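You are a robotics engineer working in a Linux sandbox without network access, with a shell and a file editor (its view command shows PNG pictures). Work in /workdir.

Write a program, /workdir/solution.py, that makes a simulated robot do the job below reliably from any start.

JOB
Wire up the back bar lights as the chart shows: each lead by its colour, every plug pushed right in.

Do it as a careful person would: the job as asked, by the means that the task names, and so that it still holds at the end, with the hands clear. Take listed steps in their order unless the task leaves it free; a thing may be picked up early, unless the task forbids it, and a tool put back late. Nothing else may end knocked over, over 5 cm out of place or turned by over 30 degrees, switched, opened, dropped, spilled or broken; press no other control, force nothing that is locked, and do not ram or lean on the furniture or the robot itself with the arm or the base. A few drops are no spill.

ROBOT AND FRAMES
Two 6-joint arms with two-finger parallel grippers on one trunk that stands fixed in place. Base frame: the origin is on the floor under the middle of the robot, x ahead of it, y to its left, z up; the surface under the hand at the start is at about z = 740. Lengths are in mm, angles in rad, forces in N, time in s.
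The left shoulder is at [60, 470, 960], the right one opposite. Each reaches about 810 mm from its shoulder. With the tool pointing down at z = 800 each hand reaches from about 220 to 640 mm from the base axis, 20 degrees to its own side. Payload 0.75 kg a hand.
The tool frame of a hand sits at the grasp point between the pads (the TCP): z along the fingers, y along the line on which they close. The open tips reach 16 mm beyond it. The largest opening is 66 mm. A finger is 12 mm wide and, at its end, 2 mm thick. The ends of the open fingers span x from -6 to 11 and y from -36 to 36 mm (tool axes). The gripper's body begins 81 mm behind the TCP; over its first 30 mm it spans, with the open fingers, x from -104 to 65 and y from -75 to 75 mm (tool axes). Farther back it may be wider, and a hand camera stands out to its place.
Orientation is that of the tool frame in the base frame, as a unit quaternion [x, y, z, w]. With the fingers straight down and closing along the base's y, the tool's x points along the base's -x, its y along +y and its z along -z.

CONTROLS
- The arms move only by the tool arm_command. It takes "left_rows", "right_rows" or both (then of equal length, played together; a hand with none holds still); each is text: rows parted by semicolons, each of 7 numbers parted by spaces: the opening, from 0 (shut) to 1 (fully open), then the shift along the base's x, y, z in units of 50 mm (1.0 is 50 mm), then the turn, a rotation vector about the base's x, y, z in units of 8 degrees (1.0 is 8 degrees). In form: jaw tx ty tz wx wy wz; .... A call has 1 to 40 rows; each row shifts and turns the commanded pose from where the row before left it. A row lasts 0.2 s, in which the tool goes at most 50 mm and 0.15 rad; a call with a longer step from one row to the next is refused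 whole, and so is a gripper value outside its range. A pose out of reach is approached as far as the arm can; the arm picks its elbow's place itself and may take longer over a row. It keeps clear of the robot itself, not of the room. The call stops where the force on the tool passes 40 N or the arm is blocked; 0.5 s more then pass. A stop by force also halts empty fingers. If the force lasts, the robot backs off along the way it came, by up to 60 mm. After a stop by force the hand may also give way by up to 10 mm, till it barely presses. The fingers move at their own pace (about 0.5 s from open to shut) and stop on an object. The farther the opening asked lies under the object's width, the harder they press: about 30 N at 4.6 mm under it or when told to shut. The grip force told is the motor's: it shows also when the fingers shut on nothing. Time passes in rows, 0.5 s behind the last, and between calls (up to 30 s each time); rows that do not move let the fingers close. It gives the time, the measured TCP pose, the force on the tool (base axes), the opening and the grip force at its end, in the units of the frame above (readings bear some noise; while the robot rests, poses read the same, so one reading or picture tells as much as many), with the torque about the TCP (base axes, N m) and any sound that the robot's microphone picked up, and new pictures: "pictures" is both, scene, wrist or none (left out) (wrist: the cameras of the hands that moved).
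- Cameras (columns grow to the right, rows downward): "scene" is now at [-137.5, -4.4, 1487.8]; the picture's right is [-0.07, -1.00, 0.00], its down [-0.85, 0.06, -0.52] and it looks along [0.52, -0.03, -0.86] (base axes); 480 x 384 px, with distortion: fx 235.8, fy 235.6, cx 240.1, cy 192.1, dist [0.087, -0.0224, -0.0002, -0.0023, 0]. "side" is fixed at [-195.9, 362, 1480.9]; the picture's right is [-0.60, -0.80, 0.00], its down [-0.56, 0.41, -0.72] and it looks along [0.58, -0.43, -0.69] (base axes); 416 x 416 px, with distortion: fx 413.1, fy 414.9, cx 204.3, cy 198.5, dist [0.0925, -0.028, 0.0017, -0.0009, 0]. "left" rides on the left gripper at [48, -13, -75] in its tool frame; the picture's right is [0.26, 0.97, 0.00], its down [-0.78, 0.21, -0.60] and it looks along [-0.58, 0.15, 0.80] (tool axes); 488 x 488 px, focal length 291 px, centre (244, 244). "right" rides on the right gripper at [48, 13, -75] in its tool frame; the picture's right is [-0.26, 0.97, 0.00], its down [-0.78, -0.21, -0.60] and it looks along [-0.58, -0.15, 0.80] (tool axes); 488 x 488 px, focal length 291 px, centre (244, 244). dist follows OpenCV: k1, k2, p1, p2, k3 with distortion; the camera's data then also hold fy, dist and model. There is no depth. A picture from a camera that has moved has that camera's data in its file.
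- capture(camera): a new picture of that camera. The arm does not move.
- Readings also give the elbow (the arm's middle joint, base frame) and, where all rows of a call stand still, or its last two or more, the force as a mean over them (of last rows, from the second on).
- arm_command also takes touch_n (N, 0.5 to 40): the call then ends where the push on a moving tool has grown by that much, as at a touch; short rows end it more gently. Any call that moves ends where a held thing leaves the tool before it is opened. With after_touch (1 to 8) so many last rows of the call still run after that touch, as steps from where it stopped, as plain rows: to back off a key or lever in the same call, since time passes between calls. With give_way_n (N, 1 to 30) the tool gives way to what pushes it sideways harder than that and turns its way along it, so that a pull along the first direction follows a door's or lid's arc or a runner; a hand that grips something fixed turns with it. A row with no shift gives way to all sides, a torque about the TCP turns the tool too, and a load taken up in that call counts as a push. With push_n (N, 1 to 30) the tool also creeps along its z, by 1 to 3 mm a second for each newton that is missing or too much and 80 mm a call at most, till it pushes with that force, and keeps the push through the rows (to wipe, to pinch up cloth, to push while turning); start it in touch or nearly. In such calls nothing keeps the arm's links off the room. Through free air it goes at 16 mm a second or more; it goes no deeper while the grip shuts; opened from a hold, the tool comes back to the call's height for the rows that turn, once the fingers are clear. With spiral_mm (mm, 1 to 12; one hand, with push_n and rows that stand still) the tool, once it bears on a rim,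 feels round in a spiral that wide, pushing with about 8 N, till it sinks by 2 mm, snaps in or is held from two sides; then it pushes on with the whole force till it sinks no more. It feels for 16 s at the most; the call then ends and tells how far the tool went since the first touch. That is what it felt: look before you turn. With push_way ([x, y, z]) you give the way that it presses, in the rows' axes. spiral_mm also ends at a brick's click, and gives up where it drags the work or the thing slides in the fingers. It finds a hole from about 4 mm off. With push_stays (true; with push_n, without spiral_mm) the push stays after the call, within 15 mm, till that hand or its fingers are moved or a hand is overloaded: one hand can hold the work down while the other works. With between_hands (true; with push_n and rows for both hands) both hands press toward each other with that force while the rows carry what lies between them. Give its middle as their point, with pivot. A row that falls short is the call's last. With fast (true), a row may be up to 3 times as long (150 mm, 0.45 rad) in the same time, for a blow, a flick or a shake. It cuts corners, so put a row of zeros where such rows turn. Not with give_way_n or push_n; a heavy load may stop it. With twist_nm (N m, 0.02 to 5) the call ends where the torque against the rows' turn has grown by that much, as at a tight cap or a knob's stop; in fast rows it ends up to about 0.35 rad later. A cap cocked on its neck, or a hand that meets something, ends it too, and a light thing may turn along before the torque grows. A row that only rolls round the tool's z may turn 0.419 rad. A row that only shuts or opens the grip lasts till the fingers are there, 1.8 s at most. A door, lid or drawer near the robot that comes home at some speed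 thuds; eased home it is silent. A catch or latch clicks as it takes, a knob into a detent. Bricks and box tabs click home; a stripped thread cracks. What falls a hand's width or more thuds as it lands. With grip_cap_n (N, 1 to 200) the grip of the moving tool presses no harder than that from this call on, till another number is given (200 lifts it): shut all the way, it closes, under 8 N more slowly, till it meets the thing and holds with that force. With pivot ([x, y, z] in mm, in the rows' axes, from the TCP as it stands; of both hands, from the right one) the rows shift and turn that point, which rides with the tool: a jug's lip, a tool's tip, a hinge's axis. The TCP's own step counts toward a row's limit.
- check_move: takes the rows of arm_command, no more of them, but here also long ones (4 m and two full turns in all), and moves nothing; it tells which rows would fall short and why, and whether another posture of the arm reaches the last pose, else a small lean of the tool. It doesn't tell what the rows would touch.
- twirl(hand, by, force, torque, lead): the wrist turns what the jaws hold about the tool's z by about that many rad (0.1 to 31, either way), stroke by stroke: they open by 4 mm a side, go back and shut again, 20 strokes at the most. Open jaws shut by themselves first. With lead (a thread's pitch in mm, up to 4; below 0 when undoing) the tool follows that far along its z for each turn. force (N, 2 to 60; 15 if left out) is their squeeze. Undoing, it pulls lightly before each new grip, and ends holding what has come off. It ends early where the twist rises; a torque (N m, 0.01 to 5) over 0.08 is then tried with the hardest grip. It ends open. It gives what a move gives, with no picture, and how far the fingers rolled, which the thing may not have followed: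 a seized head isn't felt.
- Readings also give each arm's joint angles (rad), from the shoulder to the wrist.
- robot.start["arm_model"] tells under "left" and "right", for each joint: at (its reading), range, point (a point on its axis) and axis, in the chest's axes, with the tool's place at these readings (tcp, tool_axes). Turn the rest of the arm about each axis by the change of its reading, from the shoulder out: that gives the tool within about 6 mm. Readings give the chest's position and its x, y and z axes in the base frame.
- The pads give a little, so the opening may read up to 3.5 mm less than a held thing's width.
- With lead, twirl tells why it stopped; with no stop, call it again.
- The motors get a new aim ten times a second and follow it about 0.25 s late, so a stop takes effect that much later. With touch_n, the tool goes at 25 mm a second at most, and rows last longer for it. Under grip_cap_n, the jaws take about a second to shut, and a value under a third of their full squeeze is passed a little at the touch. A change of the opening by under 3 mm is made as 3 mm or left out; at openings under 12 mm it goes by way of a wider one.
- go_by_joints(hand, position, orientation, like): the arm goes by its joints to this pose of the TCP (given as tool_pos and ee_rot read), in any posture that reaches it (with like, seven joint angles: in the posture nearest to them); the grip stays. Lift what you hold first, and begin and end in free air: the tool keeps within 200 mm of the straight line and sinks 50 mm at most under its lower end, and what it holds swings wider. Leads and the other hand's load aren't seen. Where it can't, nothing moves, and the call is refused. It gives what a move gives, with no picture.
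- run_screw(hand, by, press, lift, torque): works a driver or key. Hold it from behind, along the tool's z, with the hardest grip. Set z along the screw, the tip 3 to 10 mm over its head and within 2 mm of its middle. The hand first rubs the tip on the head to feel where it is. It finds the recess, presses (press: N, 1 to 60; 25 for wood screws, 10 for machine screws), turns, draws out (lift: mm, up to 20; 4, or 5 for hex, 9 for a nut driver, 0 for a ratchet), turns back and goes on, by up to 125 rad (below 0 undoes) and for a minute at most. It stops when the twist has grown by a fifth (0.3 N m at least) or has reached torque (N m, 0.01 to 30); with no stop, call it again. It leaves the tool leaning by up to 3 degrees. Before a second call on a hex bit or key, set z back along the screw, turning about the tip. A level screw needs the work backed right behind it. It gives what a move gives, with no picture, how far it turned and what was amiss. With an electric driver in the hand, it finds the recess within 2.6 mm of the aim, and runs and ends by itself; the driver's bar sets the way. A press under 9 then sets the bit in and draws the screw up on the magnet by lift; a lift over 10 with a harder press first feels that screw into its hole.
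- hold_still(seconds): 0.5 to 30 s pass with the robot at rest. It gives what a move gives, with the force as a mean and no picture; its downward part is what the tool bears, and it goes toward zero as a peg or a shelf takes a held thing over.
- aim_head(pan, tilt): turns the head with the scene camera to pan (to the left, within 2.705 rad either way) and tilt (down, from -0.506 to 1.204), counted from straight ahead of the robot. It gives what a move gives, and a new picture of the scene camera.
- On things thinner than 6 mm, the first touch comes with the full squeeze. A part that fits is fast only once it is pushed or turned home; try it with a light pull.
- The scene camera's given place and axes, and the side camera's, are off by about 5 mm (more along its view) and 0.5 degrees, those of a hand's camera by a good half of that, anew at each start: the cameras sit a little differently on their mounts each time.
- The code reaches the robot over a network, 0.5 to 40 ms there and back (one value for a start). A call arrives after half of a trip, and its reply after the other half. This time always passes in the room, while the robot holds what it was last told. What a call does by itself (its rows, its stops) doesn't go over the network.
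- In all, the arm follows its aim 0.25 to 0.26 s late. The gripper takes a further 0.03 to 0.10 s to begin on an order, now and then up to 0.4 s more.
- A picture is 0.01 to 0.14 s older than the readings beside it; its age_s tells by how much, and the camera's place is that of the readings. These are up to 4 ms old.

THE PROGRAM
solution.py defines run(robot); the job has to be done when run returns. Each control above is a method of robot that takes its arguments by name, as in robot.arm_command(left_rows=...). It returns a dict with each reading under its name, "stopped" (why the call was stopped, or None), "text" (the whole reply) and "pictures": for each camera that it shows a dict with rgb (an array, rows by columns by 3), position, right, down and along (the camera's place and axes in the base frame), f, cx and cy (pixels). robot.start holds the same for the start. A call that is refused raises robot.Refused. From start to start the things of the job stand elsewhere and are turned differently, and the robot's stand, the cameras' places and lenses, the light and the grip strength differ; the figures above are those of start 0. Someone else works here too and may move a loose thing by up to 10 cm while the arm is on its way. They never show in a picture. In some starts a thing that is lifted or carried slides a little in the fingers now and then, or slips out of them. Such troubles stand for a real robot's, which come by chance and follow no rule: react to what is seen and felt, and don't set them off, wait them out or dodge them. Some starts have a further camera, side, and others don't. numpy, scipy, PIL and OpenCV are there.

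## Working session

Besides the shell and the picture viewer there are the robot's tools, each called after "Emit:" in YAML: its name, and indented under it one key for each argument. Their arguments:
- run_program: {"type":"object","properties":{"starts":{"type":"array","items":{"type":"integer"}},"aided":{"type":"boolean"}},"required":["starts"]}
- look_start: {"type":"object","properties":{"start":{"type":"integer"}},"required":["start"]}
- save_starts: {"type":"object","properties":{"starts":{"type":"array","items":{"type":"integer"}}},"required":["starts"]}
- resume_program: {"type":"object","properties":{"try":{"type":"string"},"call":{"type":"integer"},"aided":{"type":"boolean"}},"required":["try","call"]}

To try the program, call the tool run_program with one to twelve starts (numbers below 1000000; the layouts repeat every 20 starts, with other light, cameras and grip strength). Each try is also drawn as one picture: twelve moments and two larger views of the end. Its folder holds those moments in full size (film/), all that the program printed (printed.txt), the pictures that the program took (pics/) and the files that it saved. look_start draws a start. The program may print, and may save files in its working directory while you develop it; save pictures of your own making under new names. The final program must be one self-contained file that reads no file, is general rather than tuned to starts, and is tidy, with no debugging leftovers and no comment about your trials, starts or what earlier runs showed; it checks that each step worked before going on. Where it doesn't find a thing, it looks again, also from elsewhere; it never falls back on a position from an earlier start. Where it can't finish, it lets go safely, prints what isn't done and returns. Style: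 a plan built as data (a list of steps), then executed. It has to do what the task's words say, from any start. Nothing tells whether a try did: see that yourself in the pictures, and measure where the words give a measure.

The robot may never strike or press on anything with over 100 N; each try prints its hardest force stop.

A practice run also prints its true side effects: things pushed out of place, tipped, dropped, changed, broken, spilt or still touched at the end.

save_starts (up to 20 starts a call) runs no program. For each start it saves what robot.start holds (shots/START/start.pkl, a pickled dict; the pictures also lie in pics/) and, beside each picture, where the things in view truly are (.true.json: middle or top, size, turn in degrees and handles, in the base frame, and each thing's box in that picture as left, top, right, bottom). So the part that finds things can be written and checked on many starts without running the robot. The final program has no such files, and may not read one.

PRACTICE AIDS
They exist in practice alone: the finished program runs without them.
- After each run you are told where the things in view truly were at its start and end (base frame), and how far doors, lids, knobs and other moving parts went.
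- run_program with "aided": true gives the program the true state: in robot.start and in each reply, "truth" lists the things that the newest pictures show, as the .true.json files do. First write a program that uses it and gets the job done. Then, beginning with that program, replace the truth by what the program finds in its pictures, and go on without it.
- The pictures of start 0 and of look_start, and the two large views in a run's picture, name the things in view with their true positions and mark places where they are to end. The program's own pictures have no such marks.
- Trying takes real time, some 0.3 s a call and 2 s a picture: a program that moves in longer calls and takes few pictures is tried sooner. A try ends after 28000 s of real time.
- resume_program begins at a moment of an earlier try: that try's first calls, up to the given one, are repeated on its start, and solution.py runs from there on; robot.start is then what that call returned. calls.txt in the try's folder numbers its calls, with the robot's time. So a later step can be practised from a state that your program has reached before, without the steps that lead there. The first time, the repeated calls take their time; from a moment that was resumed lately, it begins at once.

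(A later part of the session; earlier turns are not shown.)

```bash
cd /workdir; cat > solution.py <<'EOF'
import numpy as np, pickle, os, time
from scipy.spatial.transform import Rotation as Rot
LOG=[]
def strip(r):
    return {k:v for k,v in r.items()}
def tool_rot(yaw,pitch=0.0):
    # yaw: heading of -x tool ; pitch: fingers lean forward
    return Rot.from_euler('z',yaw,degrees=True)*Rot.from_euler('y',-pitch,degrees=True)*Rot.from_quat([0,1,0,0])
def run(robot):
    print(os.getcwd())
    st={'r':robot.start}
    cmd={h:[np.array(robot.start[h+'_tool_pos']),Rot.from_quat(robot.start[h+'_ee_rot'])] for h in('left','right')}
    def go(h,p,R,jaw=1.0,pics='wrist',step=40,still=2,**kw):
        p=np.array(p,float)
        d=p-cmd[h][0]; w=(R*cmd[h][1].inv()).as_rotvec()
        n=int(max(1,np.ceil(np.linalg.norm(d)/step),np.ceil(np.linalg.norm(w)/0.13)))
        rows=[[jaw,*(d/n/50),*(np.degrees(w)/n/8)]]*n+[[jaw,0,0,0,0,0,0]]*still
        t=time.time()
        r=robot.arm_command(**{h+'_rows':';'.join(' '.join(f'{x:.5f}' for x in row) for row in rows)},pictures=pics,**kw)
        cmd[h]=[p,R]
        e=(Rot.from_quat(r[h+'_ee_rot'])*R.inv()).as_rotvec(degrees=True)
        print(h,'cmd',p,'err',np.round(np.array(r[h+'_tool_pos'])-p,1),np.round(e,1),'F',r[h+'_ft_force'],'w',r[h+'_width'],r['stopped'],'t',r['time'],round(time.time()-t,1))
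        LOG.append((h,p,R.as_quat(),r)); st['r']=r
        return r
    r=go('right',cmd['right'][0],cmd['right'][1],pics='none')
    print(r['text']); print(list(r))
    go('right',cmd['right'][0],cmd['right'][1],pics='none')
    go('left',[300,400,950],tool_rot(0),pics='none')
    go('right',[300,-400,950],tool_rot(0),pics='both')
    go('right',[450,-100,930],tool_rot(0,35))
    for y in (-300,-200,-100,0,100):
        go('right',[420,y,800],tool_rot(0,25))
    go('right',[440,-100,800],tool_rot(0,0))
    go('right',[440,-100,800],tool_rot(0,0),jaw=13/66)
    go('right',[440,-100,800],tool_rot(0,0),jaw=0)
    go('right',[300,-400,900],tool_rot(0),pics='none')
    for y in (400,300,200,100,0):
        go('left',[420,y,800],tool_rot(0,25))
    go('left',[440,200,800],tool_rot(0,0))
    go('left',[440,200,800],tool_rot(0,0),jaw=13/66)
    go('left',[440,200,800],tool_rot(0,0),jaw=0)
    pickle.dump(LOG,open('log.pkl','wb'))
EOF
```

```text
(no output)
```

Emit:
run_program:
  starts: [0]
  aided: true

```text
start 0: the program ran to its end; ended at 39 s after 22 calls; force stops 0; side effects: none; picture: runs/002_start0/film.png
truly, at the start (base frame, mm): black lead middle [349.0, 128.0, 743.0]; black plug middle [351.0, 265.0, 746.0], turned -1.0 degrees; black plug middle [349.0, -9.0, 746.0], turned 0.0 degrees; white lead middle [394.0, -218.0, 743.0]; white plug middle [383.0, -82.0, 746.0], turned 4.0 degrees; white plug middle [406.0, -354.0, 746.0], turned 5.0 degrees; red lead middle [357.0, -103.0, 743.0]; red plug middle [398.0, 130.0, 746.0], turned -15.0 degrees; red plug middle [316.0, -336.0, 746.0], turned -6.0 degrees; blue lead middle [270.0, 21.0, 743.0]; blue plug middle [224.0, 273.0, 746.0], turned -142.0 degrees; blue plug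 middle [256.0, -227.0, 746.0], turned -25.0 degrees; yellow lead middle [289.0, 74.0, 743.0]; yellow plug middle [279.0, 271.0, 746.0], turned -177.0 degrees; yellow plug middle [286.0, -122.0, 747.0], turned 176.0 degrees; wiring chart middle [713.0, -97.0, 873.0], turned -79.0 degrees
truly, at the end (base frame, mm): black lead middle [349.0, 128.0, 743.0]; black plug middle [351.0, 265.0, 746.0], turned -1.0 degrees; black plug middle [349.0, -9.0, 746.0], turned 0.0 degrees; white lead middle [394.0, -218.0, 743.0]; white plug middle [383.0, -82.0, 746.0], turned 4.0 degrees; white plug middle [406.0, -354.0, 746.0], turned 5.0 degrees; red lead middle [357.0, -103.0, 743.0]; red plug middle [398.0, 130.0, 746.0], turned -15.0 degrees; red plug middle [316.0, -336.0, 746.0], turned -6.0 degrees; blue lead middle [270.0, 21.0, 743.0]; blue plug middle [224.0, 273.0, 746.0], turned -142.0 degrees; blue plug middle [256.0, -227.0, 746.0], turned -25.0 degrees; yellow lead middle [289.0, 74.0, 743.0]; yellow plug middle [279.0, 271.0, 746.0], turned -177.0 degrees; yellow plug middle [286.0, -122.0, 747.0], turned 176.0 degrees; wiring chart middle [713.0, -97.0, 873.0], turned -79.0 degrees
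ght_mean force', 'right_moment', 'right_width', 'right_finger_force', 'right_joint angles', 'right_elbow', "right joints allow a turn about the tool's z of", 'chest position', 'chest axes', 'head pan, tilt', 'truth', 'pictures']
right cmd [ 325.  -138.2 1048.1] err [ 0.   0.1 -0.2] [0. 0. 0.] F [2.0, 3.0, 2.9] w 66.1 None t 2.3 0.8
left cmd [300. 400. 950.] err [-3.5  0.9  1. ] [-0.2  0.3  0.1] F [6.7, -2.6, -0.2] w 66.1 None t 4.4 1.6
right cmd [ 300. -400.  950.] err [-1.1  2.3  4.5] [ 0.5  0.3 -0.1] F [7.3, 2.2, 1.8] w 66.1 None t 6.9 2.3
right cmd [ 450. -100.  930.] err [-4.6 -1.5 -3. ] [0.  0.3 0.3] F [-6.3, -9.6, -0.3] w 66.1 None t 9.7 2.4
right cmd [ 420. -300.  800.] err [-2.7 -3.4  0.7] [0.4 0.  0.4] F [2.4, 2.4, -1.5] w 66.1 None t 12.0 2.0
right cmd [ 420. -200.  800.] err [-3.8 -5.7  1.7] [0.1 0.  0.6] F [-5.8, -5.0, 3.1] w 66.1 None t 13.6 1.6
right cmd [ 420. -100.  800.] err [-2.5 -5.6  0.9] [-0.1 -0.1  0.3] F [-6.6, -8.5, 2.0] w 66.1 None t 15.1 1.5
right cmd [420.   0. 800.] err [-2.7 -5.6 -1.7] [-0.2 -0.1  0.2] F [-7.4, -13.4, 2.3] w 66.1 None t 16.6 1.5
right cmd [420. 100. 800.] err [ -3.7 -33.4  -4.4] [-0.3 -0.1  0.4] F [-8.6, -17.4, 2.2] w 66.1 None t 17.8 1.1
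right cmd [ 440. -100.  800.] err [ -2.5 -35.8 -10.7] [-0.3  0.6 -0.2] F [10.0, 8.8, -4.9] w 66.1 None t 19.9 2.0
right cmd [ 440. -100.  800.] err [ -5.1 -34.  -10.7] [ 0.   0.7 -0.1] F [9.0, 8.6, -6.0] w 13.3 None t 21.6 1.7
right cmd [ 440. -100.  800.] err [ -5.  -35.3 -10.3] [-0.3  0.7  0. ] F [3.8, 3.9, -4.6] w 0.0 None t 23.0 1.3
right cmd [ 300. -400.  900.] err [ -2.1 -29.9   3. ] [ 0.7 -0.1  0.1] F [7.3, 2.3, -2.2] w 66.1 None t 25.7 2.0
left cmd [420. 400. 800.] err [-5.6  0.2  4.1] [-0.4 -0.2 -0.3] F [-2.8, 0.5, 3.4] w 66.1 None t 27.7 1.8
left cmd [420. 300. 800.] err [-5.6  2.8  2.7] [-0.1 -0.3 -0.5] F [-4.4, 4.2, 2.1] w 66.1 None t 29.2 1.5
left cmd [420. 200. 800.] err [-5.4  3.3  2.4] [-0.  -0.3 -0.4] F [-5.2, 5.5, 2.5] w 66.1 None t 30.8 1.6
left cmd [420. 100. 800.] err [-4.7  3.2 -1.1] [ 0.  -0.4 -0.2] F [-5.4, 8.0, 2.1] w 66.1 None t 32.3 1.6
left cmd [420.   0. 800.] err [-3.2  1.9 -1.7] [ 0.2 -0.4 -0.2] F [-7.0, 11.7, 1.6] w 66.1 None t 33.9 1.6
left cmd [440. 200. 800.] err [-2.8  1.1 -7.3] [0.5 0.6 0.1] F [8.8, -7.4, -5.7] w 66.1 None t 36.0 2.0
left cmd [440. 200. 800.] err [-3.7  1.7 -7.6] [0.5 0.7 0. ] F [7.8, -5.9, -4.2] w 12.9 None t 38.0 1.8
left cmd [440. 200. 800.] err [-3.6  1.9 -7.4] [ 0.5  0.7 -0.1] F [5.9, -4.6, -4.6] w 0.0 None t 39.1 1.2
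```

```bash
cd /workdir; ls runs/002_start0 runs/002_start0/pics; head -c 2500 runs/002_start0/printed.txt; cat runs/002_start0/calls.txt | cut -c1-200 | head -5; python3 -c "
import pickle
L=pickle.load(open('runs/002_start0/log.pkl','rb'))
print(L[9][3]['text'])
"
```

```text
runs/002_start0:
calls.txt
film
film.png
log.pkl
pics
printed.txt
solution.py

runs/002_start0/pics:
000_left.json
000_left.png
000_right.json
000_right.png
000_scene.json
000_scene.png
000_side.json
000_side.png
004_right.json
004_right.png
004_scene.json
004_scene.png
005_right.json
005_right.png
006_right.json
006_right.png
008_right.json
008_right.png
009_right.json
009_right.png
010_right.json
010_right.png
011_right.json
011_right.png
013_right.json
013_right.png
014_right.json
014_right.png
015_right.json
015_right.png
018_left.json
018_left.png
019_left.json
019_left.png
021_left.json
021_left.png
022_left.json
022_left.png
023_left.json
023_left.png
024_left.json
024_left.png
026_left.json
026_left.png
027_left.json
027_left.png
/workdir/runs/002_start0
right cmd [ 325.  -138.2 1048.1] err [ 0.   0.1 -0.1] [0. 0. 0.] F [2.2, 3.5, 1.4] w 66.1 None t 1.2 0.8
time: 1.2
left_tool_pos: [366.7, 200.9, 1036.0]
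left_ee_rot: [0.001, 1.0, 0.006, -0.005]
left_ft_force: [-1.9, 0.9, -0.7]
left_mean force: [-1.41, 1.64, -0.87]
left_moment: [-0.09, 0.01, -0.02]
left_width: 66.1
left_finger_force: 0.1
left_joint angles: [0.721, 0.176, 0.0, 1.424, -0.002, 1.555, 0.717]
left_elbow: [144.0, 396.0, 1244.9]
right_tool_pos: [325.0, -138.1, 1048.0]
right_ee_rot: [-0.002, 1.0, -0.007, -0.004]
right_ft_force: [2.2, 3.5, 1.4]
right_mean force: [2.15, 2.36, 2.0]
right_moment: [-0.16, -0.01, 0.01]
right_width: 66.1
right_finger_force: 0.0
right_joint angles: [0.897, 0.237, 0.0, 1.3, -0.002, 1.621, 0.894]
right_elbow: [139.8, -370.0, 1238.0]
right joints allow a turn about the tool's z of: [2.094, -3.84]
chest position: [0.0, -0.0, 960.0]
chest axes: [[1.0, 0.0, 0.0], [0.0, 1.0, 0.0], [0.0, 0.0, 1.0]]
head pan, tilt: [-0.065, 1.028]
['stopped', 'text', 'time', 'left_tool_pos', 'left_ee_rot', 'left_ft_force', 'left_mean force', 'left_moment', 'left_width', 'left_finger_force', 'left_joint angles', 'left_elbow', 'right_tool_pos', 'right_ee_rot', 'right_ft_force', 'right_mean force', 'right_moment', 'right_width', 'right_finger_force', 'right_joint angles', 'right_elbow', "right joints allow a turn about the tool's z of", 'chest position', 'chest axes', 'head pan, tilt', 'truth', 'pictures']
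right cmd [ 325.  -138.2 1048.1] err [ 0.   0.1 -0.2] [0. 0. 0.] F [2.0, 3.0, 2.9] w 66.1 None t 2.3 0.8
left cmd [300. 400. 950.] err [-3.5  0.9  1. ] [-0.2  0.3  0.1] F [6.7, -2.6, -0.2] w 66.1 None t 4.4 1.6
right cmd [ 300. -400.  950.] err [-1.1  2.3  4.5] [ 0.5  0.3 -0.1] F [7.3, 2.2, 1.8] w 66.1 None t 6.9 2.3
right cmd [ 450. -100.  930.] err [-4.6 -1.5 -3. ] [0.  0.3 0.3] F [-6.3, -9.6, -0.3] w 66.1 None t 9.7 2.4
right cmd [ 420. -300.  800.] err [-2.7 -3.4  0.7] [0.4 0.  0.4] F [2.4, 2.4, -1.5] w 66.1 None t 12.0 2.0
right cmd [ 420. -200.  800.] err [-3.8 -5.7  1.7] [0.1 0.  0.6] F [-5.8, -5.0, 3.1] w 66.1 None t 13.6 1.6
right cmd [ 420. -100.  800.] err [-2.5 -5.6  0.9] [-0.1 -0.1  0.3] F [-6.6, -8.5, 2.0] w 66.1 None t 15.1 1.5
right cmd [420.   0. 800.] err [-2.7 -5.6 -1.7] [-0.2 -0.1  0.2] F [-7.4, -13.4, 2.3] w 66.1 None t 16.6 1.5
right cmd [420. 100. 800.] err [ -3.7 -33.4  -4.4] [-0.3 -0.1  0.4] F [-8.6, -17.4, 2.2] w 66.1 None t 17.8 1.1
right cmd [ 440. -100.  800.] err [ -2.5 -35.8 -10.7] [-0.3  0.6 -1 1.2 s arm_command
2 2.3 s arm_command
3 4.4 s arm_command
4 6.9 s arm_command
5 9.7 s arm_command
time: 17.8
left_tool_pos: [295.6, 401.0, 950.7]
left_ee_rot: [-0.001, 1.0, -0.003, -0.003]
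left_ft_force: [3.9, -1.1, -0.1]
left_moment: [0.08, 0.09, 0.01]
left_width: 66.1
left_finger_force: 0.1
left_joint angles: [0.281, -0.298, 0.0, 2.258, 0.007, 1.187, 0.279]
left_elbow: [29.9, 479.1, 1264.1]
right_tool_pos: [416.3, 66.6, 795.6]
right_ee_rot: [-0.004, 0.976, -0.002, 0.217]
right_ft_force: [-8.6, -17.4, 2.2]
right_moment: [0.14, -0.15, 0.05]
right_width: 66.1
right_finger_force: 0.1
right_joint angles: [1.103, 1.23, 0.0, 0.433, -0.405, 1.293, 1.169]
right_elbow: [197.0, -199.9, 1004.1]
right hand out of reach, approached as far as the arm can: row 3 (row 3: joint 2 at its end (1 is at the shoulder); short by 31.0 mm and 0.0 rad)
right joints allow a turn about the tool's z of: [1.745, -4.189]
chest position: [0.0, -0.0, 960.0]
chest axes: [[1.0, 0.0, 0.0], [0.0, 1.0, 0.0], [0.0, 0.0, 1.0]]
head pan, tilt: [-0.065, 1.028]
```

```bash
cd /workdir; cat > mont.py <<'EOF'
import sys,cv2,numpy as np
def mont(files,out,cols=3,scale=1.0,rot=True,crop=None):
    ims=[]
    for f in files:
        im=cv2.imread(f) if isinstance(f,str) else f
        if crop: im=im[crop[1]:crop[3],crop[0]:crop[2]]
        if rot and isinstance(f,str) and ('left' in f or 'right' in f): im=im[::-1,::-1]
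        im=cv2.resize(np.ascontiguousarray(im),None,fx=scale,fy=scale,interpolation=cv2.INTER_CUBIC)
        if isinstance(f,str): cv2.putText(im,f.split('/')[-1][:-4],(3,14),0,0.5,(0,255,255),1)
        ims.append(im)
    H=max(i.shape[0] for i in ims);W=max(i.shape[1] for i in ims)
    ims=[cv2.copyMakeBorder(i,0,H-i.shape[0],0,W-i.shape[1],0) for i in ims]
    cols=min(cols,len(ims))
    while len(ims)%cols: ims.append(np.zeros_like(ims[0]))
    cv2.imwrite(out,np.vstack([np.hstack(ims[r:r+cols]) for r in range(0,len(ims),cols)]))
if __name__=='__main__':
    mont(sys.argv[4:],sys.argv[1],int(sys.argv[2]),float(sys.argv[3]))
EOF
P=runs/002_start0/pics; python3 mont.py v/a.png 3 1.2 $P/005_right.png $P/006_right.png $P/008_right.png $P/009_right.png $P/010_right.png $P/013_right.png; python3 mont.py v/b.png 3 1.2 $P/014_right.png $P/015_right.png $P/019_left.png $P/021_left.png $P/024_left.png $P/026_left.png
```

```text
(no output)
```

View /workdir/v/a.png

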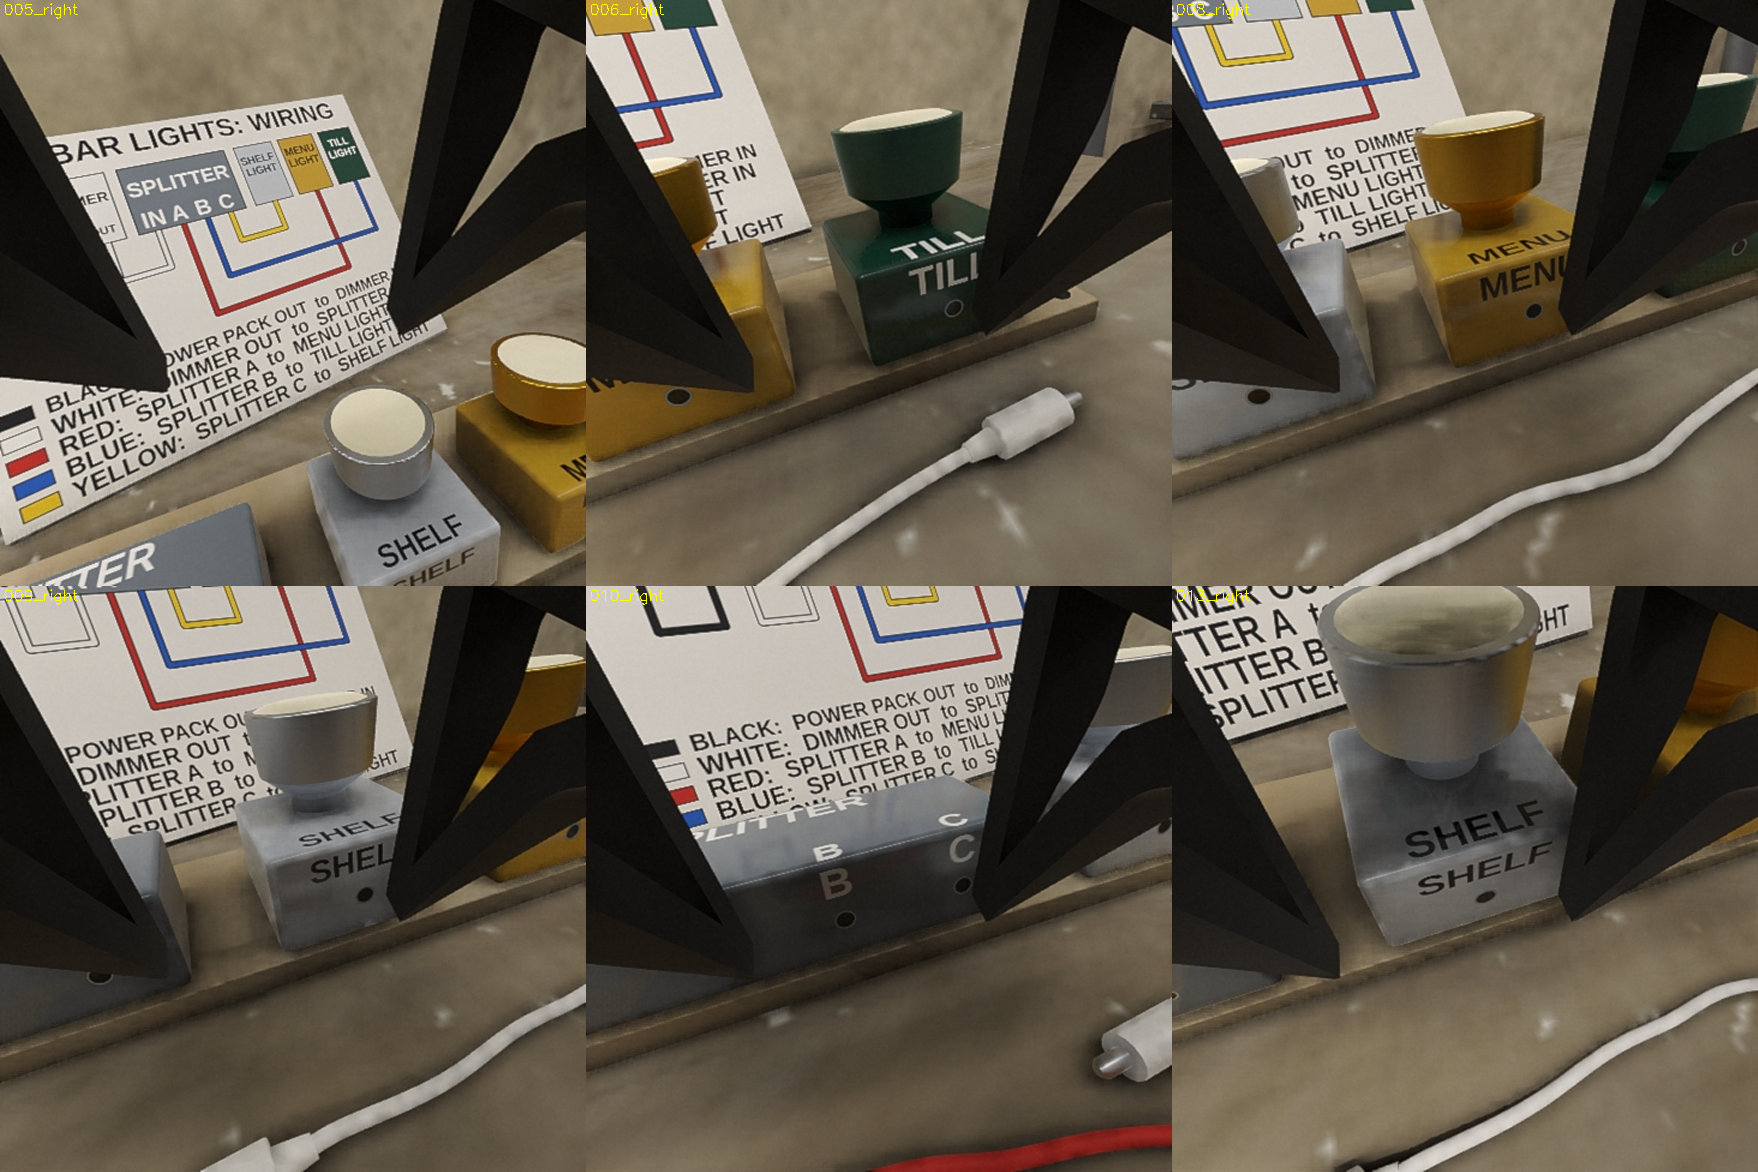

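View /workdir/v/b.png

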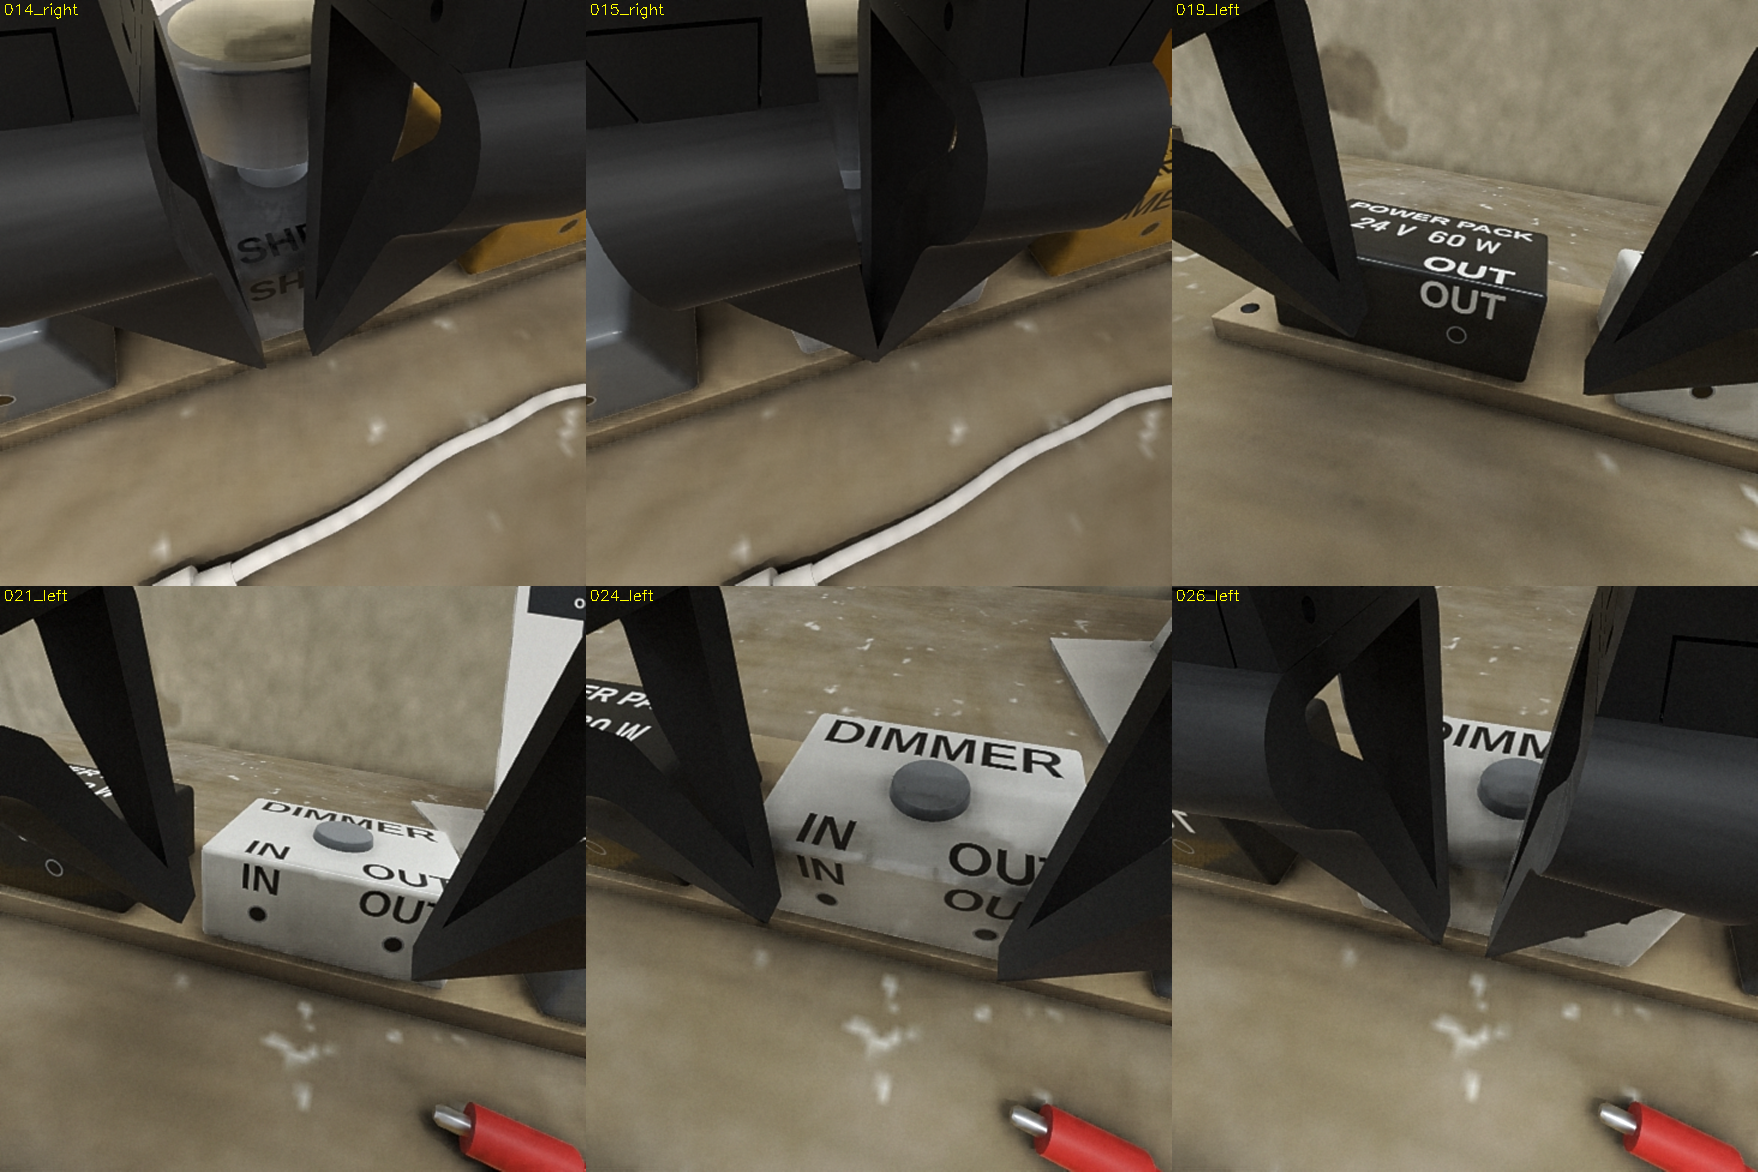

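```bash
cd /workdir; cat > kin.py <<'EOF'
import numpy as np, pickle
from scipy.spatial.transform import Rotation as Rot
IDX=[0,1,3,4,5,6]
def rodr(w):
    t=np.linalg.norm(w)
    if t<1e-12: return np.eye(3)
    k=w/t; K=np.array([[0,-k[2],k[1]],[k[2],0,-k[0]],[-k[1],k[0],0]])
    return np.eye(3)+np.sin(t)*K+(1-np.cos(t))*K@K
def logm(R): return Rot.from_matrix(R).as_rotvec()
def tool_rot(yaw,pitch=0.0):
    return (Rot.from_euler('z',yaw,degrees=True)*Rot.from_euler('y',-pitch,degrees=True)*Rot.from_quat([0,1,0,0])).as_matrix()
class Arm:
    def __init__(s,start,h):
        m=start['arm_model'][h]
        s.at=np.array(m['at'])[IDX]; s.rng=np.array(m['range'])[IDX]
        c=np.array([0,0,960.])
        s.pt=np.array(m['point'])[IDX]+c; s.ax=np.array(m['axis'])[IDX]; s.ax/=np.linalg.norm(s.ax,axis=1)[:,None]
        s.tcp=np.array(m['tcp'])+c; s.R0=Rot.from_matrix(np.array(m['tool_axes']).T).as_matrix()
    def fk(s,q,full=False):
        R=np.eye(3);t=np.zeros(3);P=[];A=[]
        for i in range(6):
            P.append(R@s.pt[i]+t);A.append(R@s.ax[i])
            Ri=rodr(s.ax[i]*(q[i]-s.at[i]))
            t=t+R@(s.pt[i]-Ri@s.pt[i]);R=R@Ri
        p=R@s.tcp+t
        if full: return p,R@s.R0,np.array(P),np.array(A)
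        return p,R@s.R0
    def ik(s,p,R,q=None):
        q=s.at.copy() if q is None else q.copy()
        for it in range(60):
            pp,RR,P,A=s.fk(q,True)
            e=np.r_[p-pp,200*logm(R@RR.T)]
            if np.abs(e).max()<0.05: break
            J=np.vstack([np.cross(A,pp-P).T,200*A.T])
            d=np.linalg.solve(J.T@J+100*np.eye(6),J.T@e)
            q=np.clip(q+d*min(1,0.4/np.abs(d).max()),s.rng[:,0],s.rng[:,1])
        return q,np.linalg.norm(e)
EOF
python3 -c "
from kin import *
st=pickle.load(open('shots/0/start.pkl','rb'))
L=pickle.load(open('runs/002_start0/log.pkl','rb'))
A={h:Arm(st,h) for h in('left','right')}
for h,p,q,r in L[2:12]:
    pp,R=A[h].fk(np.array(r[h+'_joint angles'])[IDX])
    print(h,np.round(pp-r[h+'_tool_pos'],1),np.round(np.degrees(logm(R@Rot.from_quat(r[h+'_ee_rot']).as_matrix().T)),2))
a=A['right']
print('min y for right arm max reach')
for z in (757,775,850,950):
  for yaw in (0,90,-90):
    for pitch in (-15,0,15,30):
        out=[]
        for x in (200,300,400,450,500,550,600):
            q=None;best=None
            for y in range(-300,400,10):
                q,e=a.ik(np.array([x,y,z]),tool_rot(yaw,pitch),q)
                if e<1: best=y
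                elif best is not None: break
            out.append(best)
        print(z,yaw,pitch,out)
"

```

```text
left [-0.5  0.  -0.2] [ 0.1   0.1  -0.08]
right [-0.1 -0.4  0.4] [-0.08  0.04 -0.01]
right [-0.1  0.4  0.1] [0.   0.11 0.16]
right [0.3 0.7 0.5] [ 0.01 -0.13 -0.05]
right [0.3 0.8 0.9] [ 0.08 -0.14 -0.03]
right [ 0.2 -0.1 -0. ] [ 0.03  0.01 -0.07]
right [-0.2 -0.2 -0.8] [-0.01  0.02  0.01]
right [-0.3  0.1  0.1] [ 0.12 -0.1   0.07]
right [ 0.4 -0.2  0.2] [ 0.06 -0.07  0.04]
right [ 0.2 -0.8 -0.1] [-0.06  0.08 -0.05]
min y for right arm max reach
757 0 -15 [90, 50, -20, -70, -140, -220, None]
757 0 0 [110, 70, 20, -20, -70, -130, -220]
757 0 15 [120, 90, 50, 20, -20, -70, -130]
757 0 30 [120, 100, 70, 40, 10, -30, -80]
757 90 -15 [50, 20, -40, -70, -120, -190, -270]
757 90 0 [110, 70, 20, -20, -70, -130, -220]
757 90 15 [160, 120, 70, 30, -20, -80, -170]
757 90 30 [200, 170, 110, 70, 20, -40, -130]
757 -90 -15 [160, 120, 70, 30, -20, -80, -170]
757 -90 0 [110, 70, 20, -20, -70, -130, -220]
757 -90 15 [50, 20, -40, -70, -120, -190, -270]
757 -90 30 [0, -30, -90, -130, -180, -240, None]
775 0 -15 [90, 50, -20, -70, -130, -220, None]
775 0 0 [110, 80, 20, -20, -70, -130, -210]
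775 0 15 [120, 90, 50, 20, -20, -70, -130]
775 0 30 [120, 100, 70, 50, 20, -20, -70]
775 90 -15 [60, 20, -30, -70, -120, -180, -270]
775 90 0 [110, 80, 20, -20, -70, -130, -210]
775 90 15 [160, 130, 70, 30, -20, -80, -160]
775 90 30 [200, 170, 120, 80, 30, -30, -120]
775 -90 -15 [160, 130, 70, 30, -20, -80, -160]
775 -90 0 [110, 80, 20, -20, -70, -130, -210]
775 -90 15 [60, 20, -30, -70, -120, -180, -270]
775 -90 30 [10, -30, -80, -120, -170, -230, None]
850 0 -15 [90, 50, -20, -70, -130, -220, None]
850 0 0 [110, 70, 20, -20, -70, -130, -220]
850 0 15 [120, 90, 50, 20, -20, -70, -130]
850 0 30 [130, 110, 80, 50, 20, -20, -60]
850 90 -15 [60, 20, -30, -70, -120, -180, -260]
850 90 0 [110, 70, 20, -20, -70, -130, -210]
850 90 15 [160, 130, 70, 30, -20, -80, -160]
850 90 30 [210, 180, 120, 80, 40, -30, -110]
850 -90 -15 [160, 130, 70, 30, -10, -80, -160]
850 -90 0 [110, 70, 20, -20, -70, -130, -210]
850 -90 15 [60, 20, -30, -70, -120, -180, -260]
850 -90 30 [10, -20, -80, -120, -160, -230, None]
950 0 -15 [70, 20, -50, -100, -170, -270, None]
950 0 0 [80, 50, -10, -50, -100, -170, -270]
950 0 15 [100, 70, 30, -10, -50, -100, -160]
950 0 30 [110, 90, 60, 30, 0, -40, -90]
950 90 -15 [30, 0, -60, -100, -150, -220, None]
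950 90 0 [80, 50, -10, -50, -100, -170, -270]
950 90 15 [140, 100, 50, 0, -50, -110, -210]
950 90 30 [190, 160, 100, 60, 10, -60, -150]
950 -90 -15 [140, 100, 50, 0, -50, -110, -210]
950 -90 0 [80, 50, -10, -50, -100, -170, -270]
950 -90 15 [40, 0, -60, -100, -150, -220, None]
950 -90 30 [-20, -50, -100, -140, -190, -260, None]
```

```bash
cd /workdir; cat > dev.py <<'EOF'
import numpy as np, pickle, os, time
from kin import *
def trot(yaw,pitch=0.0,roll=0.0):
    return (Rot.from_euler('z',yaw,degrees=True)*Rot.from_euler('x',roll,degrees=True)*Rot.from_euler('y',-pitch,degrees=True)*Rot.from_quat([0,1,0,0])).as_matrix()
class Dev:
    def __init__(s,robot,start=None):
        s.robot=robot; s.r=robot.start; s.LOG=[]
        s.start=robot.start if start is None else start
        s.cmd={h:[np.array(robot.start[h+'_tool_pos']),Rot.from_quat(robot.start[h+'_ee_rot']).as_matrix()] for h in('left','right')}
        s.A={h:Arm(s.start,h) for h in s.cmd}
        s.jaw={h:1.0 for h in s.cmd}
    def pose(s,h): return np.array(s.r[h+'_tool_pos']),Rot.from_quat(s.r[h+'_ee_rot']).as_matrix()
    def go(s,h,p,R=None,jaw=None,pics='wrist',step=40,still=2,tag='',n=None,**kw):
        cmd=s.cmd
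        p=np.array(p,float)
        if R is None: R=cmd[h][1]
        if jaw is None: jaw=s.jaw[h]
        s.jaw[h]=jaw
        if s.A[h].ik(p,R)[1]>1: print('unreachable',h,p); return None
        d=p-cmd[h][0]; w=logm(R@cmd[h][1].T)
        n=n or int(max(1,np.ceil(np.linalg.norm(d)/step),np.ceil(np.linalg.norm(w)/0.13)))
        rows=[[jaw,*(d/n/50),*(np.degrees(w)/n/8)]]*n+[[jaw,0,0,0,0,0,0]]*still
        t=time.time()
        r=s.robot.arm_command(**{h+'_rows':';'.join(' '.join(f'{x:.5f}' for x in row) for row in rows)},pictures=pics,**kw)
        cmd[h]=[p,R]
        e=np.degrees(logm(Rot.from_quat(r[h+'_ee_rot']).as_matrix()@R.T))
        extra=[l for l in r['text'].split('\n') if not l.startswith(('left_','right_','time','chest','head')) and 'joints allow' not in l]
        print(len(s.LOG),tag,h,'cmd',np.round(p,1),'err',np.round(np.array(r[h+'_tool_pos'])-p,1),np.round(e,1),'F',r[h+'_ft_force'],'w',r[h+'_width'],r['stopped'] or '',extra or '')
        s.LOG.append(dict(h=h,p=p,R=R,r=r,tag=tag)); s.r=r
        return r
    def save(s): pickle.dump((s.start,s.LOG),open('log.pkl','wb'))
EOF
cat > solution.py <<'EOF'
import sys; sys.path.insert(0,'/workdir')
from dev import *
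def run(robot):
    D=Dev(robot); rng=np.random.default_rng(0)
    D.go('left',[300,450,950],trot(0),pics='none')
    D.go('right',[300,-450,950],trot(0),pics='both')
    for h,sg in (('right',-1),('left',1)):
        for y in np.arange(370,-20,-45):
            for k,(x,z,pi) in enumerate(((400,800,35),(430,850,15),(400,900,0),(430,790,25))):
                yaw=rng.uniform(-30,30)
                D.go(h,[x+rng.uniform(-20,10),sg*(y+rng.uniform(-15,15)),z],trot(yaw,pi,rng.uniform(-10,10)),tag='sfm')
        for yaw in (90,60,-60,-90):
            for y in (100,250):
                D.go(h,[350,sg*y,860],trot(yaw,15),tag='sfm')
        p=np.array([420,sg*100,790.])
        D.go(h,p,trot(0,30),tag='fr')
        if h=='right':
          for ax in range(3):
            for dd in [3]*5+[-3]*10+[3]*5:
                p=p.copy(); p[ax]+=dd
                D.go(h,p,tag='fr',still=1)
        D.go(h,[300,sg*450,950],trot(0),pics='none')
    D.save()
EOF
```

```text
(no output)
```

Emit:
run_program:
  starts: [0,7]
  aided: true

```text
start 0: the program ran to its end; ended at 242 s after 154 calls; force stops 3, the hardest at 47 N; side effects: none; picture: runs/003_start0/film.png
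truly, at the start (base frame, mm): black lead middle [349.0, 128.0, 743.0]; black plug middle [351.0, 265.0, 746.0], turned -1.0 degrees; black plug middle [349.0, -9.0, 746.0], turned 0.0 degrees; white lead middle [394.0, -218.0, 743.0]; white plug middle [383.0, -82.0, 746.0], turned 4.0 degrees; white plug middle [406.0, -354.0, 746.0], turned 5.0 degrees; red lead middle [357.0, -103.0, 743.0]; red plug middle [398.0, 130.0, 746.0], turned -15.0 degrees; red plug middle [316.0, -336.0, 746.0], turned -6.0 degrees; blue lead middle [270.0, 21.0, 743.0]; blue plug middle [224.0, 273.0, 746.0], turned -142.0 degrees; blue plug middle [256.0, -227.0, 746.0], turned -25.0 degrees; yellow lead middle [289.0, 74.0, 743.0]; yellow plug middle [279.0, 271.0, 746.0], turned -177.0 degrees; yellow plug middle [286.0, -122.0, 747.0], turned 176.0 degrees; wiring chart middle [713.0, -97.0, 873.0], turned -79.0 degrees
truly, at the end (base frame, mm): black lead middle [346.0, 129.0, 743.0]; black plug middle [350.0, 265.0, 747.0], turned -9.0 degrees; black plug middle [325.0, -6.0, 747.0], turned -10.0 degrees; white lead middle [371.0, -169.0, 743.0]; white plug middle [339.0, -36.0, 747.0], turned 8.0 degrees; white plug middle [396.0, -304.0, 747.0], turned 14.0 degrees; red lead middle [331.0, -95.0, 743.0]; red plug middle [395.0, 128.0, 747.0], turned 160.0 degrees; red plug middle [316.0, -330.0, 747.0], turned 2.0 degrees; blue lead middle [270.0, 21.0, 743.0]; blue plug middle [224.0, 273.0, 746.0], turned -142.0 degrees; blue plug middle [256.0, -227.0, 746.0], turned -25.0 degrees; yellow lead middle [289.0, 74.0, 743.0]; yellow plug middle [279.0, 271.0, 746.0], turned -177.0 degrees; yellow plug middle [286.0, -122.0, 747.0], turned 176.0 degrees
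 1.8 4.5] F [-0.7, -0.1, -5.4] w 66.1  ['stops so far: 2, the hardest at 47 N']
139 sfm left cmd [410.   62.3 790. ] err [25.6 33.1 11.6] [2.9 0.  6.4] F [-0.1, -1.1, 3.5] w 66.1  ['stops so far: 2, the hardest at 47 N']
140 sfm left cmd [401.1  19.6 800. ] err [23.2 36.2 -1. ] [ 3.  -0.1  6.8] F [4.4, -7.3, -2.9] w 66.1  ['stops so far: 2, the hardest at 47 N']
141 sfm left cmd [422.7  24.4 850. ] err [24.6 34.3  5.9] [4.6 1.3 5.5] F [-9.0, 12.6, 0.5] w 66.1  ['stops so far: 2, the hardest at 47 N']
142 sfm left cmd [402.6  22.4 900. ] err [23.5 34.9 -7.5] [7.4 1.9 4.5] F [16.4, -18.6, 0.7] w 66.1  ['stops so far: 2, the hardest at 47 N']
143 sfm left cmd [431.    3.8 790. ] err [22.9 28.9 27. ] [2.9 0.8 5.3] F [-15.1, 16.4, 21.1] w 63.1  ['stops so far: 2, the hardest at 47 N']
144 sfm left cmd [350. 100. 860.] err [23.6 36.5 -2. ] [1.5 4.8 5.5] F [9.3, -11.4, -2.0] w 66.1  ['stops so far: 2, the hardest at 47 N']
145 sfm left cmd [350. 250. 860.] err [24.6 34.7  5.4] [0.4 5.2 5.9] F [7.3, -5.6, -2.8] w 66.1  ['stops so far: 2, the hardest at 47 N']
146 sfm left cmd [350. 100. 860.] err [25.  35.5  9.8] [1.7 4.  5.9] F [-7.5, 9.5, -0.2] w 66.1  ['stops so far: 2, the hardest at 47 N']
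147 sfm left cmd [350. 250. 860.] err [24.  34.   5.5] [2.2 4.7 6. ] F [8.7, -6.1, -2.5] w 66.1  ['stops so far: 2, the hardest at 47 N']
148 sfm left cmd [350. 100. 860.] err [23.5 37.8  7.6] [ 3.1 -2.3  5.5] F [-5.6, 5.5, 1.3] w 66.1  ['stops so far: 2, the hardest at 47 N']
149 sfm left cmd [350. 250. 860.] err [23.  33.5  5.7] [ 3.  -1.7  5.3] F [7.5, -4.8, -2.1] w 66.1  ['stops so far: 2, the hardest at 47 N']
150 sfm left cmd [350. 100. 860.] err [23.  37.3  7.5] [ 1.1 -3.1  5.5] F [-7.3, 6.2, 0.5] w 66.1  ['stops so far: 2, the hardest at 47 N']
151 sfm left cmd [350. 250. 860.] err [24.3 34.1  3.4] [ 1.3 -2.2  5.4] F [8.3, -3.6, -3.4] w 66.1  ['stops so far: 2, the hardest at 47 N']
152 fr left cmd [420. 100. 790.] err [22.7 52.2 15.3] [3.9 1.3 8.9] F [0.3, -4.7, 3.3] w 66.1 stopped in row 15 (left hand): the force on the tool passed its limit at 40 N (the readings are from after the stop); the commanded pose is now the measured one ['stops so far: 3, the hardest at 47 N', 'stopped in row 15 (left hand): the force on the tool passed its limit at 40 N (the readings are from after the stop); the commanded pose is now the measured one']
153  left cmd [300. 450. 950.] err [20.8 48.6 16.1] [6.9 2.2 5.7] F [1.3, 0.4, -4.6] w 66.1  ['stops so far: 3, the hardest at 47 N']

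start 7: the program ran to its end; ended at 241 s after 154 calls; force stops 2, the hardest at 41 N; side effects: none; picture: runs/003_start7/film.png
truly, at the start (base frame, mm): black lead middle [345.0, 130.0, 743.0]; black plug middle [351.0, 267.0, 746.0], turned -3.0 degrees; black plug middle [341.0, -6.0, 746.0], turned -1.0 degrees; white lead middle [342.0, -228.0, 743.0]; white plug middle [391.0, -100.0, 746.0], turned -22.0 degrees; white plug middle [293.0, -355.0, 746.0], turned -20.0 degrees; red lead middle [409.0, -61.0, 743.0]; red plug middle [410.0, 176.0, 746.0], turned -4.0 degrees; red plug middle [407.0, -298.0, 746.0], turned 2.0 degrees; blue lead middle [272.0, 85.0, 743.0]; blue plug middle [274.0, 341.0, 746.0], turned -174.0 degrees; blue plug middle [270.0, -172.0, 746.0], turned 12.0 degrees; yellow lead middle [216.0, -19.0, 743.0]; yellow plug middle [224.0, 177.0, 746.0], turned -177.0 degrees; yellow plug middle [207.0, -216.0, 746.0], turned 28.0 degrees
truly, at the end (base frame, mm): black lead middle [345.0, 131.0, 743.0]; black plug middle [350.0, 268.0, 747.0], turned -6.0 degrees; black plug middle [339.0, -5.0, 746.0], turned 1.0 degrees; white lead middle [332.0, -216.0, 743.0]; white plug middle [351.0, -81.0, 747.0], turned 175.0 degrees; white plug middle [296.0, -348.0, 747.0], turned 160.0 degrees; red lead middle [375.0, -4.0, 743.0]; red plug middle [413.0, 224.0, 747.0], turned -48.0 degrees; red plug middle [409.0, -233.0, 747.0], turned 19.0 degrees; blue lead middle [272.0, 85.0, 743.0]; blue plug middle [274.0, 341.0, 746.0], turned -174.0 degrees; blue plug middle [270.0, -172.0, 746.0], turned 12.0 degrees; yellow lead middle [216.0, -19.0, 743.0]; yellow plug middle [224.0, 177.0, 746.0], turned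 -177.0 degrees; yellow plug middle [207.0, -216.0, 746.0], turned 28.0 degrees
 ['stops so far: 2, the hardest at 41 N']
137 sfm left cmd [419.7  63.9 850. ] err [-12.8   6.    3. ] [ 1.3  1.2 -1.6] F [1.8, -1.9, -5.0] w 66.1  ['stops so far: 2, the hardest at 41 N']
138 sfm left cmd [392.5  56.2 900. ] err [-13.   -0.8   6.1] [ 0.3  1.4 -1.5] F [0.8, -1.5, -3.3] w 66.1  ['stops so far: 2, the hardest at 41 N']
139 sfm left cmd [410.   62.3 790. ] err [-8.6  1.  22.7] [-0.4  0.9 -2.2] F [-0.2, -2.4, 3.6] w 66.1  ['stops so far: 2, the hardest at 41 N']
140 sfm left cmd [401.1  19.6 800. ] err [-10.5   3.3  16.1] [ 0.6  1.5 -2. ] F [2.1, -5.6, 0.9] w 66.1  ['stops so far: 2, the hardest at 41 N']
141 sfm left cmd [422.7  24.4 850. ] err [-10.6   0.6  16.5] [-0.4  0.5 -2.5] F [-10.7, 16.9, -1.2] w 66.1  ['stops so far: 2, the hardest at 41 N']
142 sfm left cmd [402.6  22.4 900. ] err [-10.   -0.4   1.8] [ 0.4  1.4 -1.8] F [0.1, -0.3, -3.8] w 66.1  ['stops so far: 2, the hardest at 41 N']
143 sfm left cmd [431.    3.8 790. ] err [-11.7   2.2  16.7] [-0.4  0.9 -2.6] F [-9.5, 16.3, 0.8] w 66.1  ['stops so far: 2, the hardest at 41 N']
144 sfm left cmd [350. 100. 860.] err [-11.4  -1.3   9.3] [ 1.7  0.1 -2.5] F [8.1, -13.2, -2.0] w 66.1  ['stops so far: 2, the hardest at 41 N']
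145 sfm left cmd [350. 250. 860.] err [-12.2  -1.2  16.5] [ 1.   0.2 -1.9] F [6.5, -7.9, -2.6] w 66.1  ['stops so far: 2, the hardest at 41 N']
146 sfm left cmd [350. 100. 860.] err [-11.3   2.3  17.8] [-0.2 -0.6 -1.9] F [-6.2, 8.7, 0.0] w 66.1  ['stops so far: 2, the hardest at 41 N']
147 sfm left cmd [350. 250. 860.] err [-13.   -3.4  17.2] [ 0.2 -0.2 -1.8] F [5.9, -7.5, -1.4] w 66.1  ['stops so far: 2, the hardest at 41 N']
148 sfm left cmd [350. 100. 860.] err [-11.9   1.5  18.2] [ 0.3  1.9 -2.1] F [-5.0, 5.7, 0.4] w 66.1  ['stops so far: 2, the hardest at 41 N']
149 sfm left cmd [350. 250. 860.] err [-9.6 -3.7 17.1] [ 0.4  2.5 -2.1] F [7.1, -6.1, -2.0] w 66.1  ['stops so far: 2, the hardest at 41 N']
150 sfm left cmd [350. 100. 860.] err [-11.4   0.5  18.8] [ 0.8  1.8 -2. ] F [-6.1, 7.5, -1.1] w 66.1  ['stops so far: 2, the hardest at 41 N']
151 sfm left cmd [350. 250. 860.] err [-10.2  -0.3  14.2] [ 0.9  2.5 -2.4] F [8.1, -5.2, -1.7] w 66.1  ['stops so far: 2, the hardest at 41 N']
152 fr left cmd [420. 100. 790.] err [-11.8   2.8  18.6] [ 0.1  0.8 -2.5] F [-4.1, 7.6, 2.5] w 66.1  ['stops so far: 2, the hardest at 41 N']
153  left cmd [300. 450. 950.] err [-13.   -2.6  16.9] [-1.7  1.5 -1.9] F [0.1, -0.8, -5.7] w 66.1  ['stops so far: 2, the hardest at 41 N']
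```

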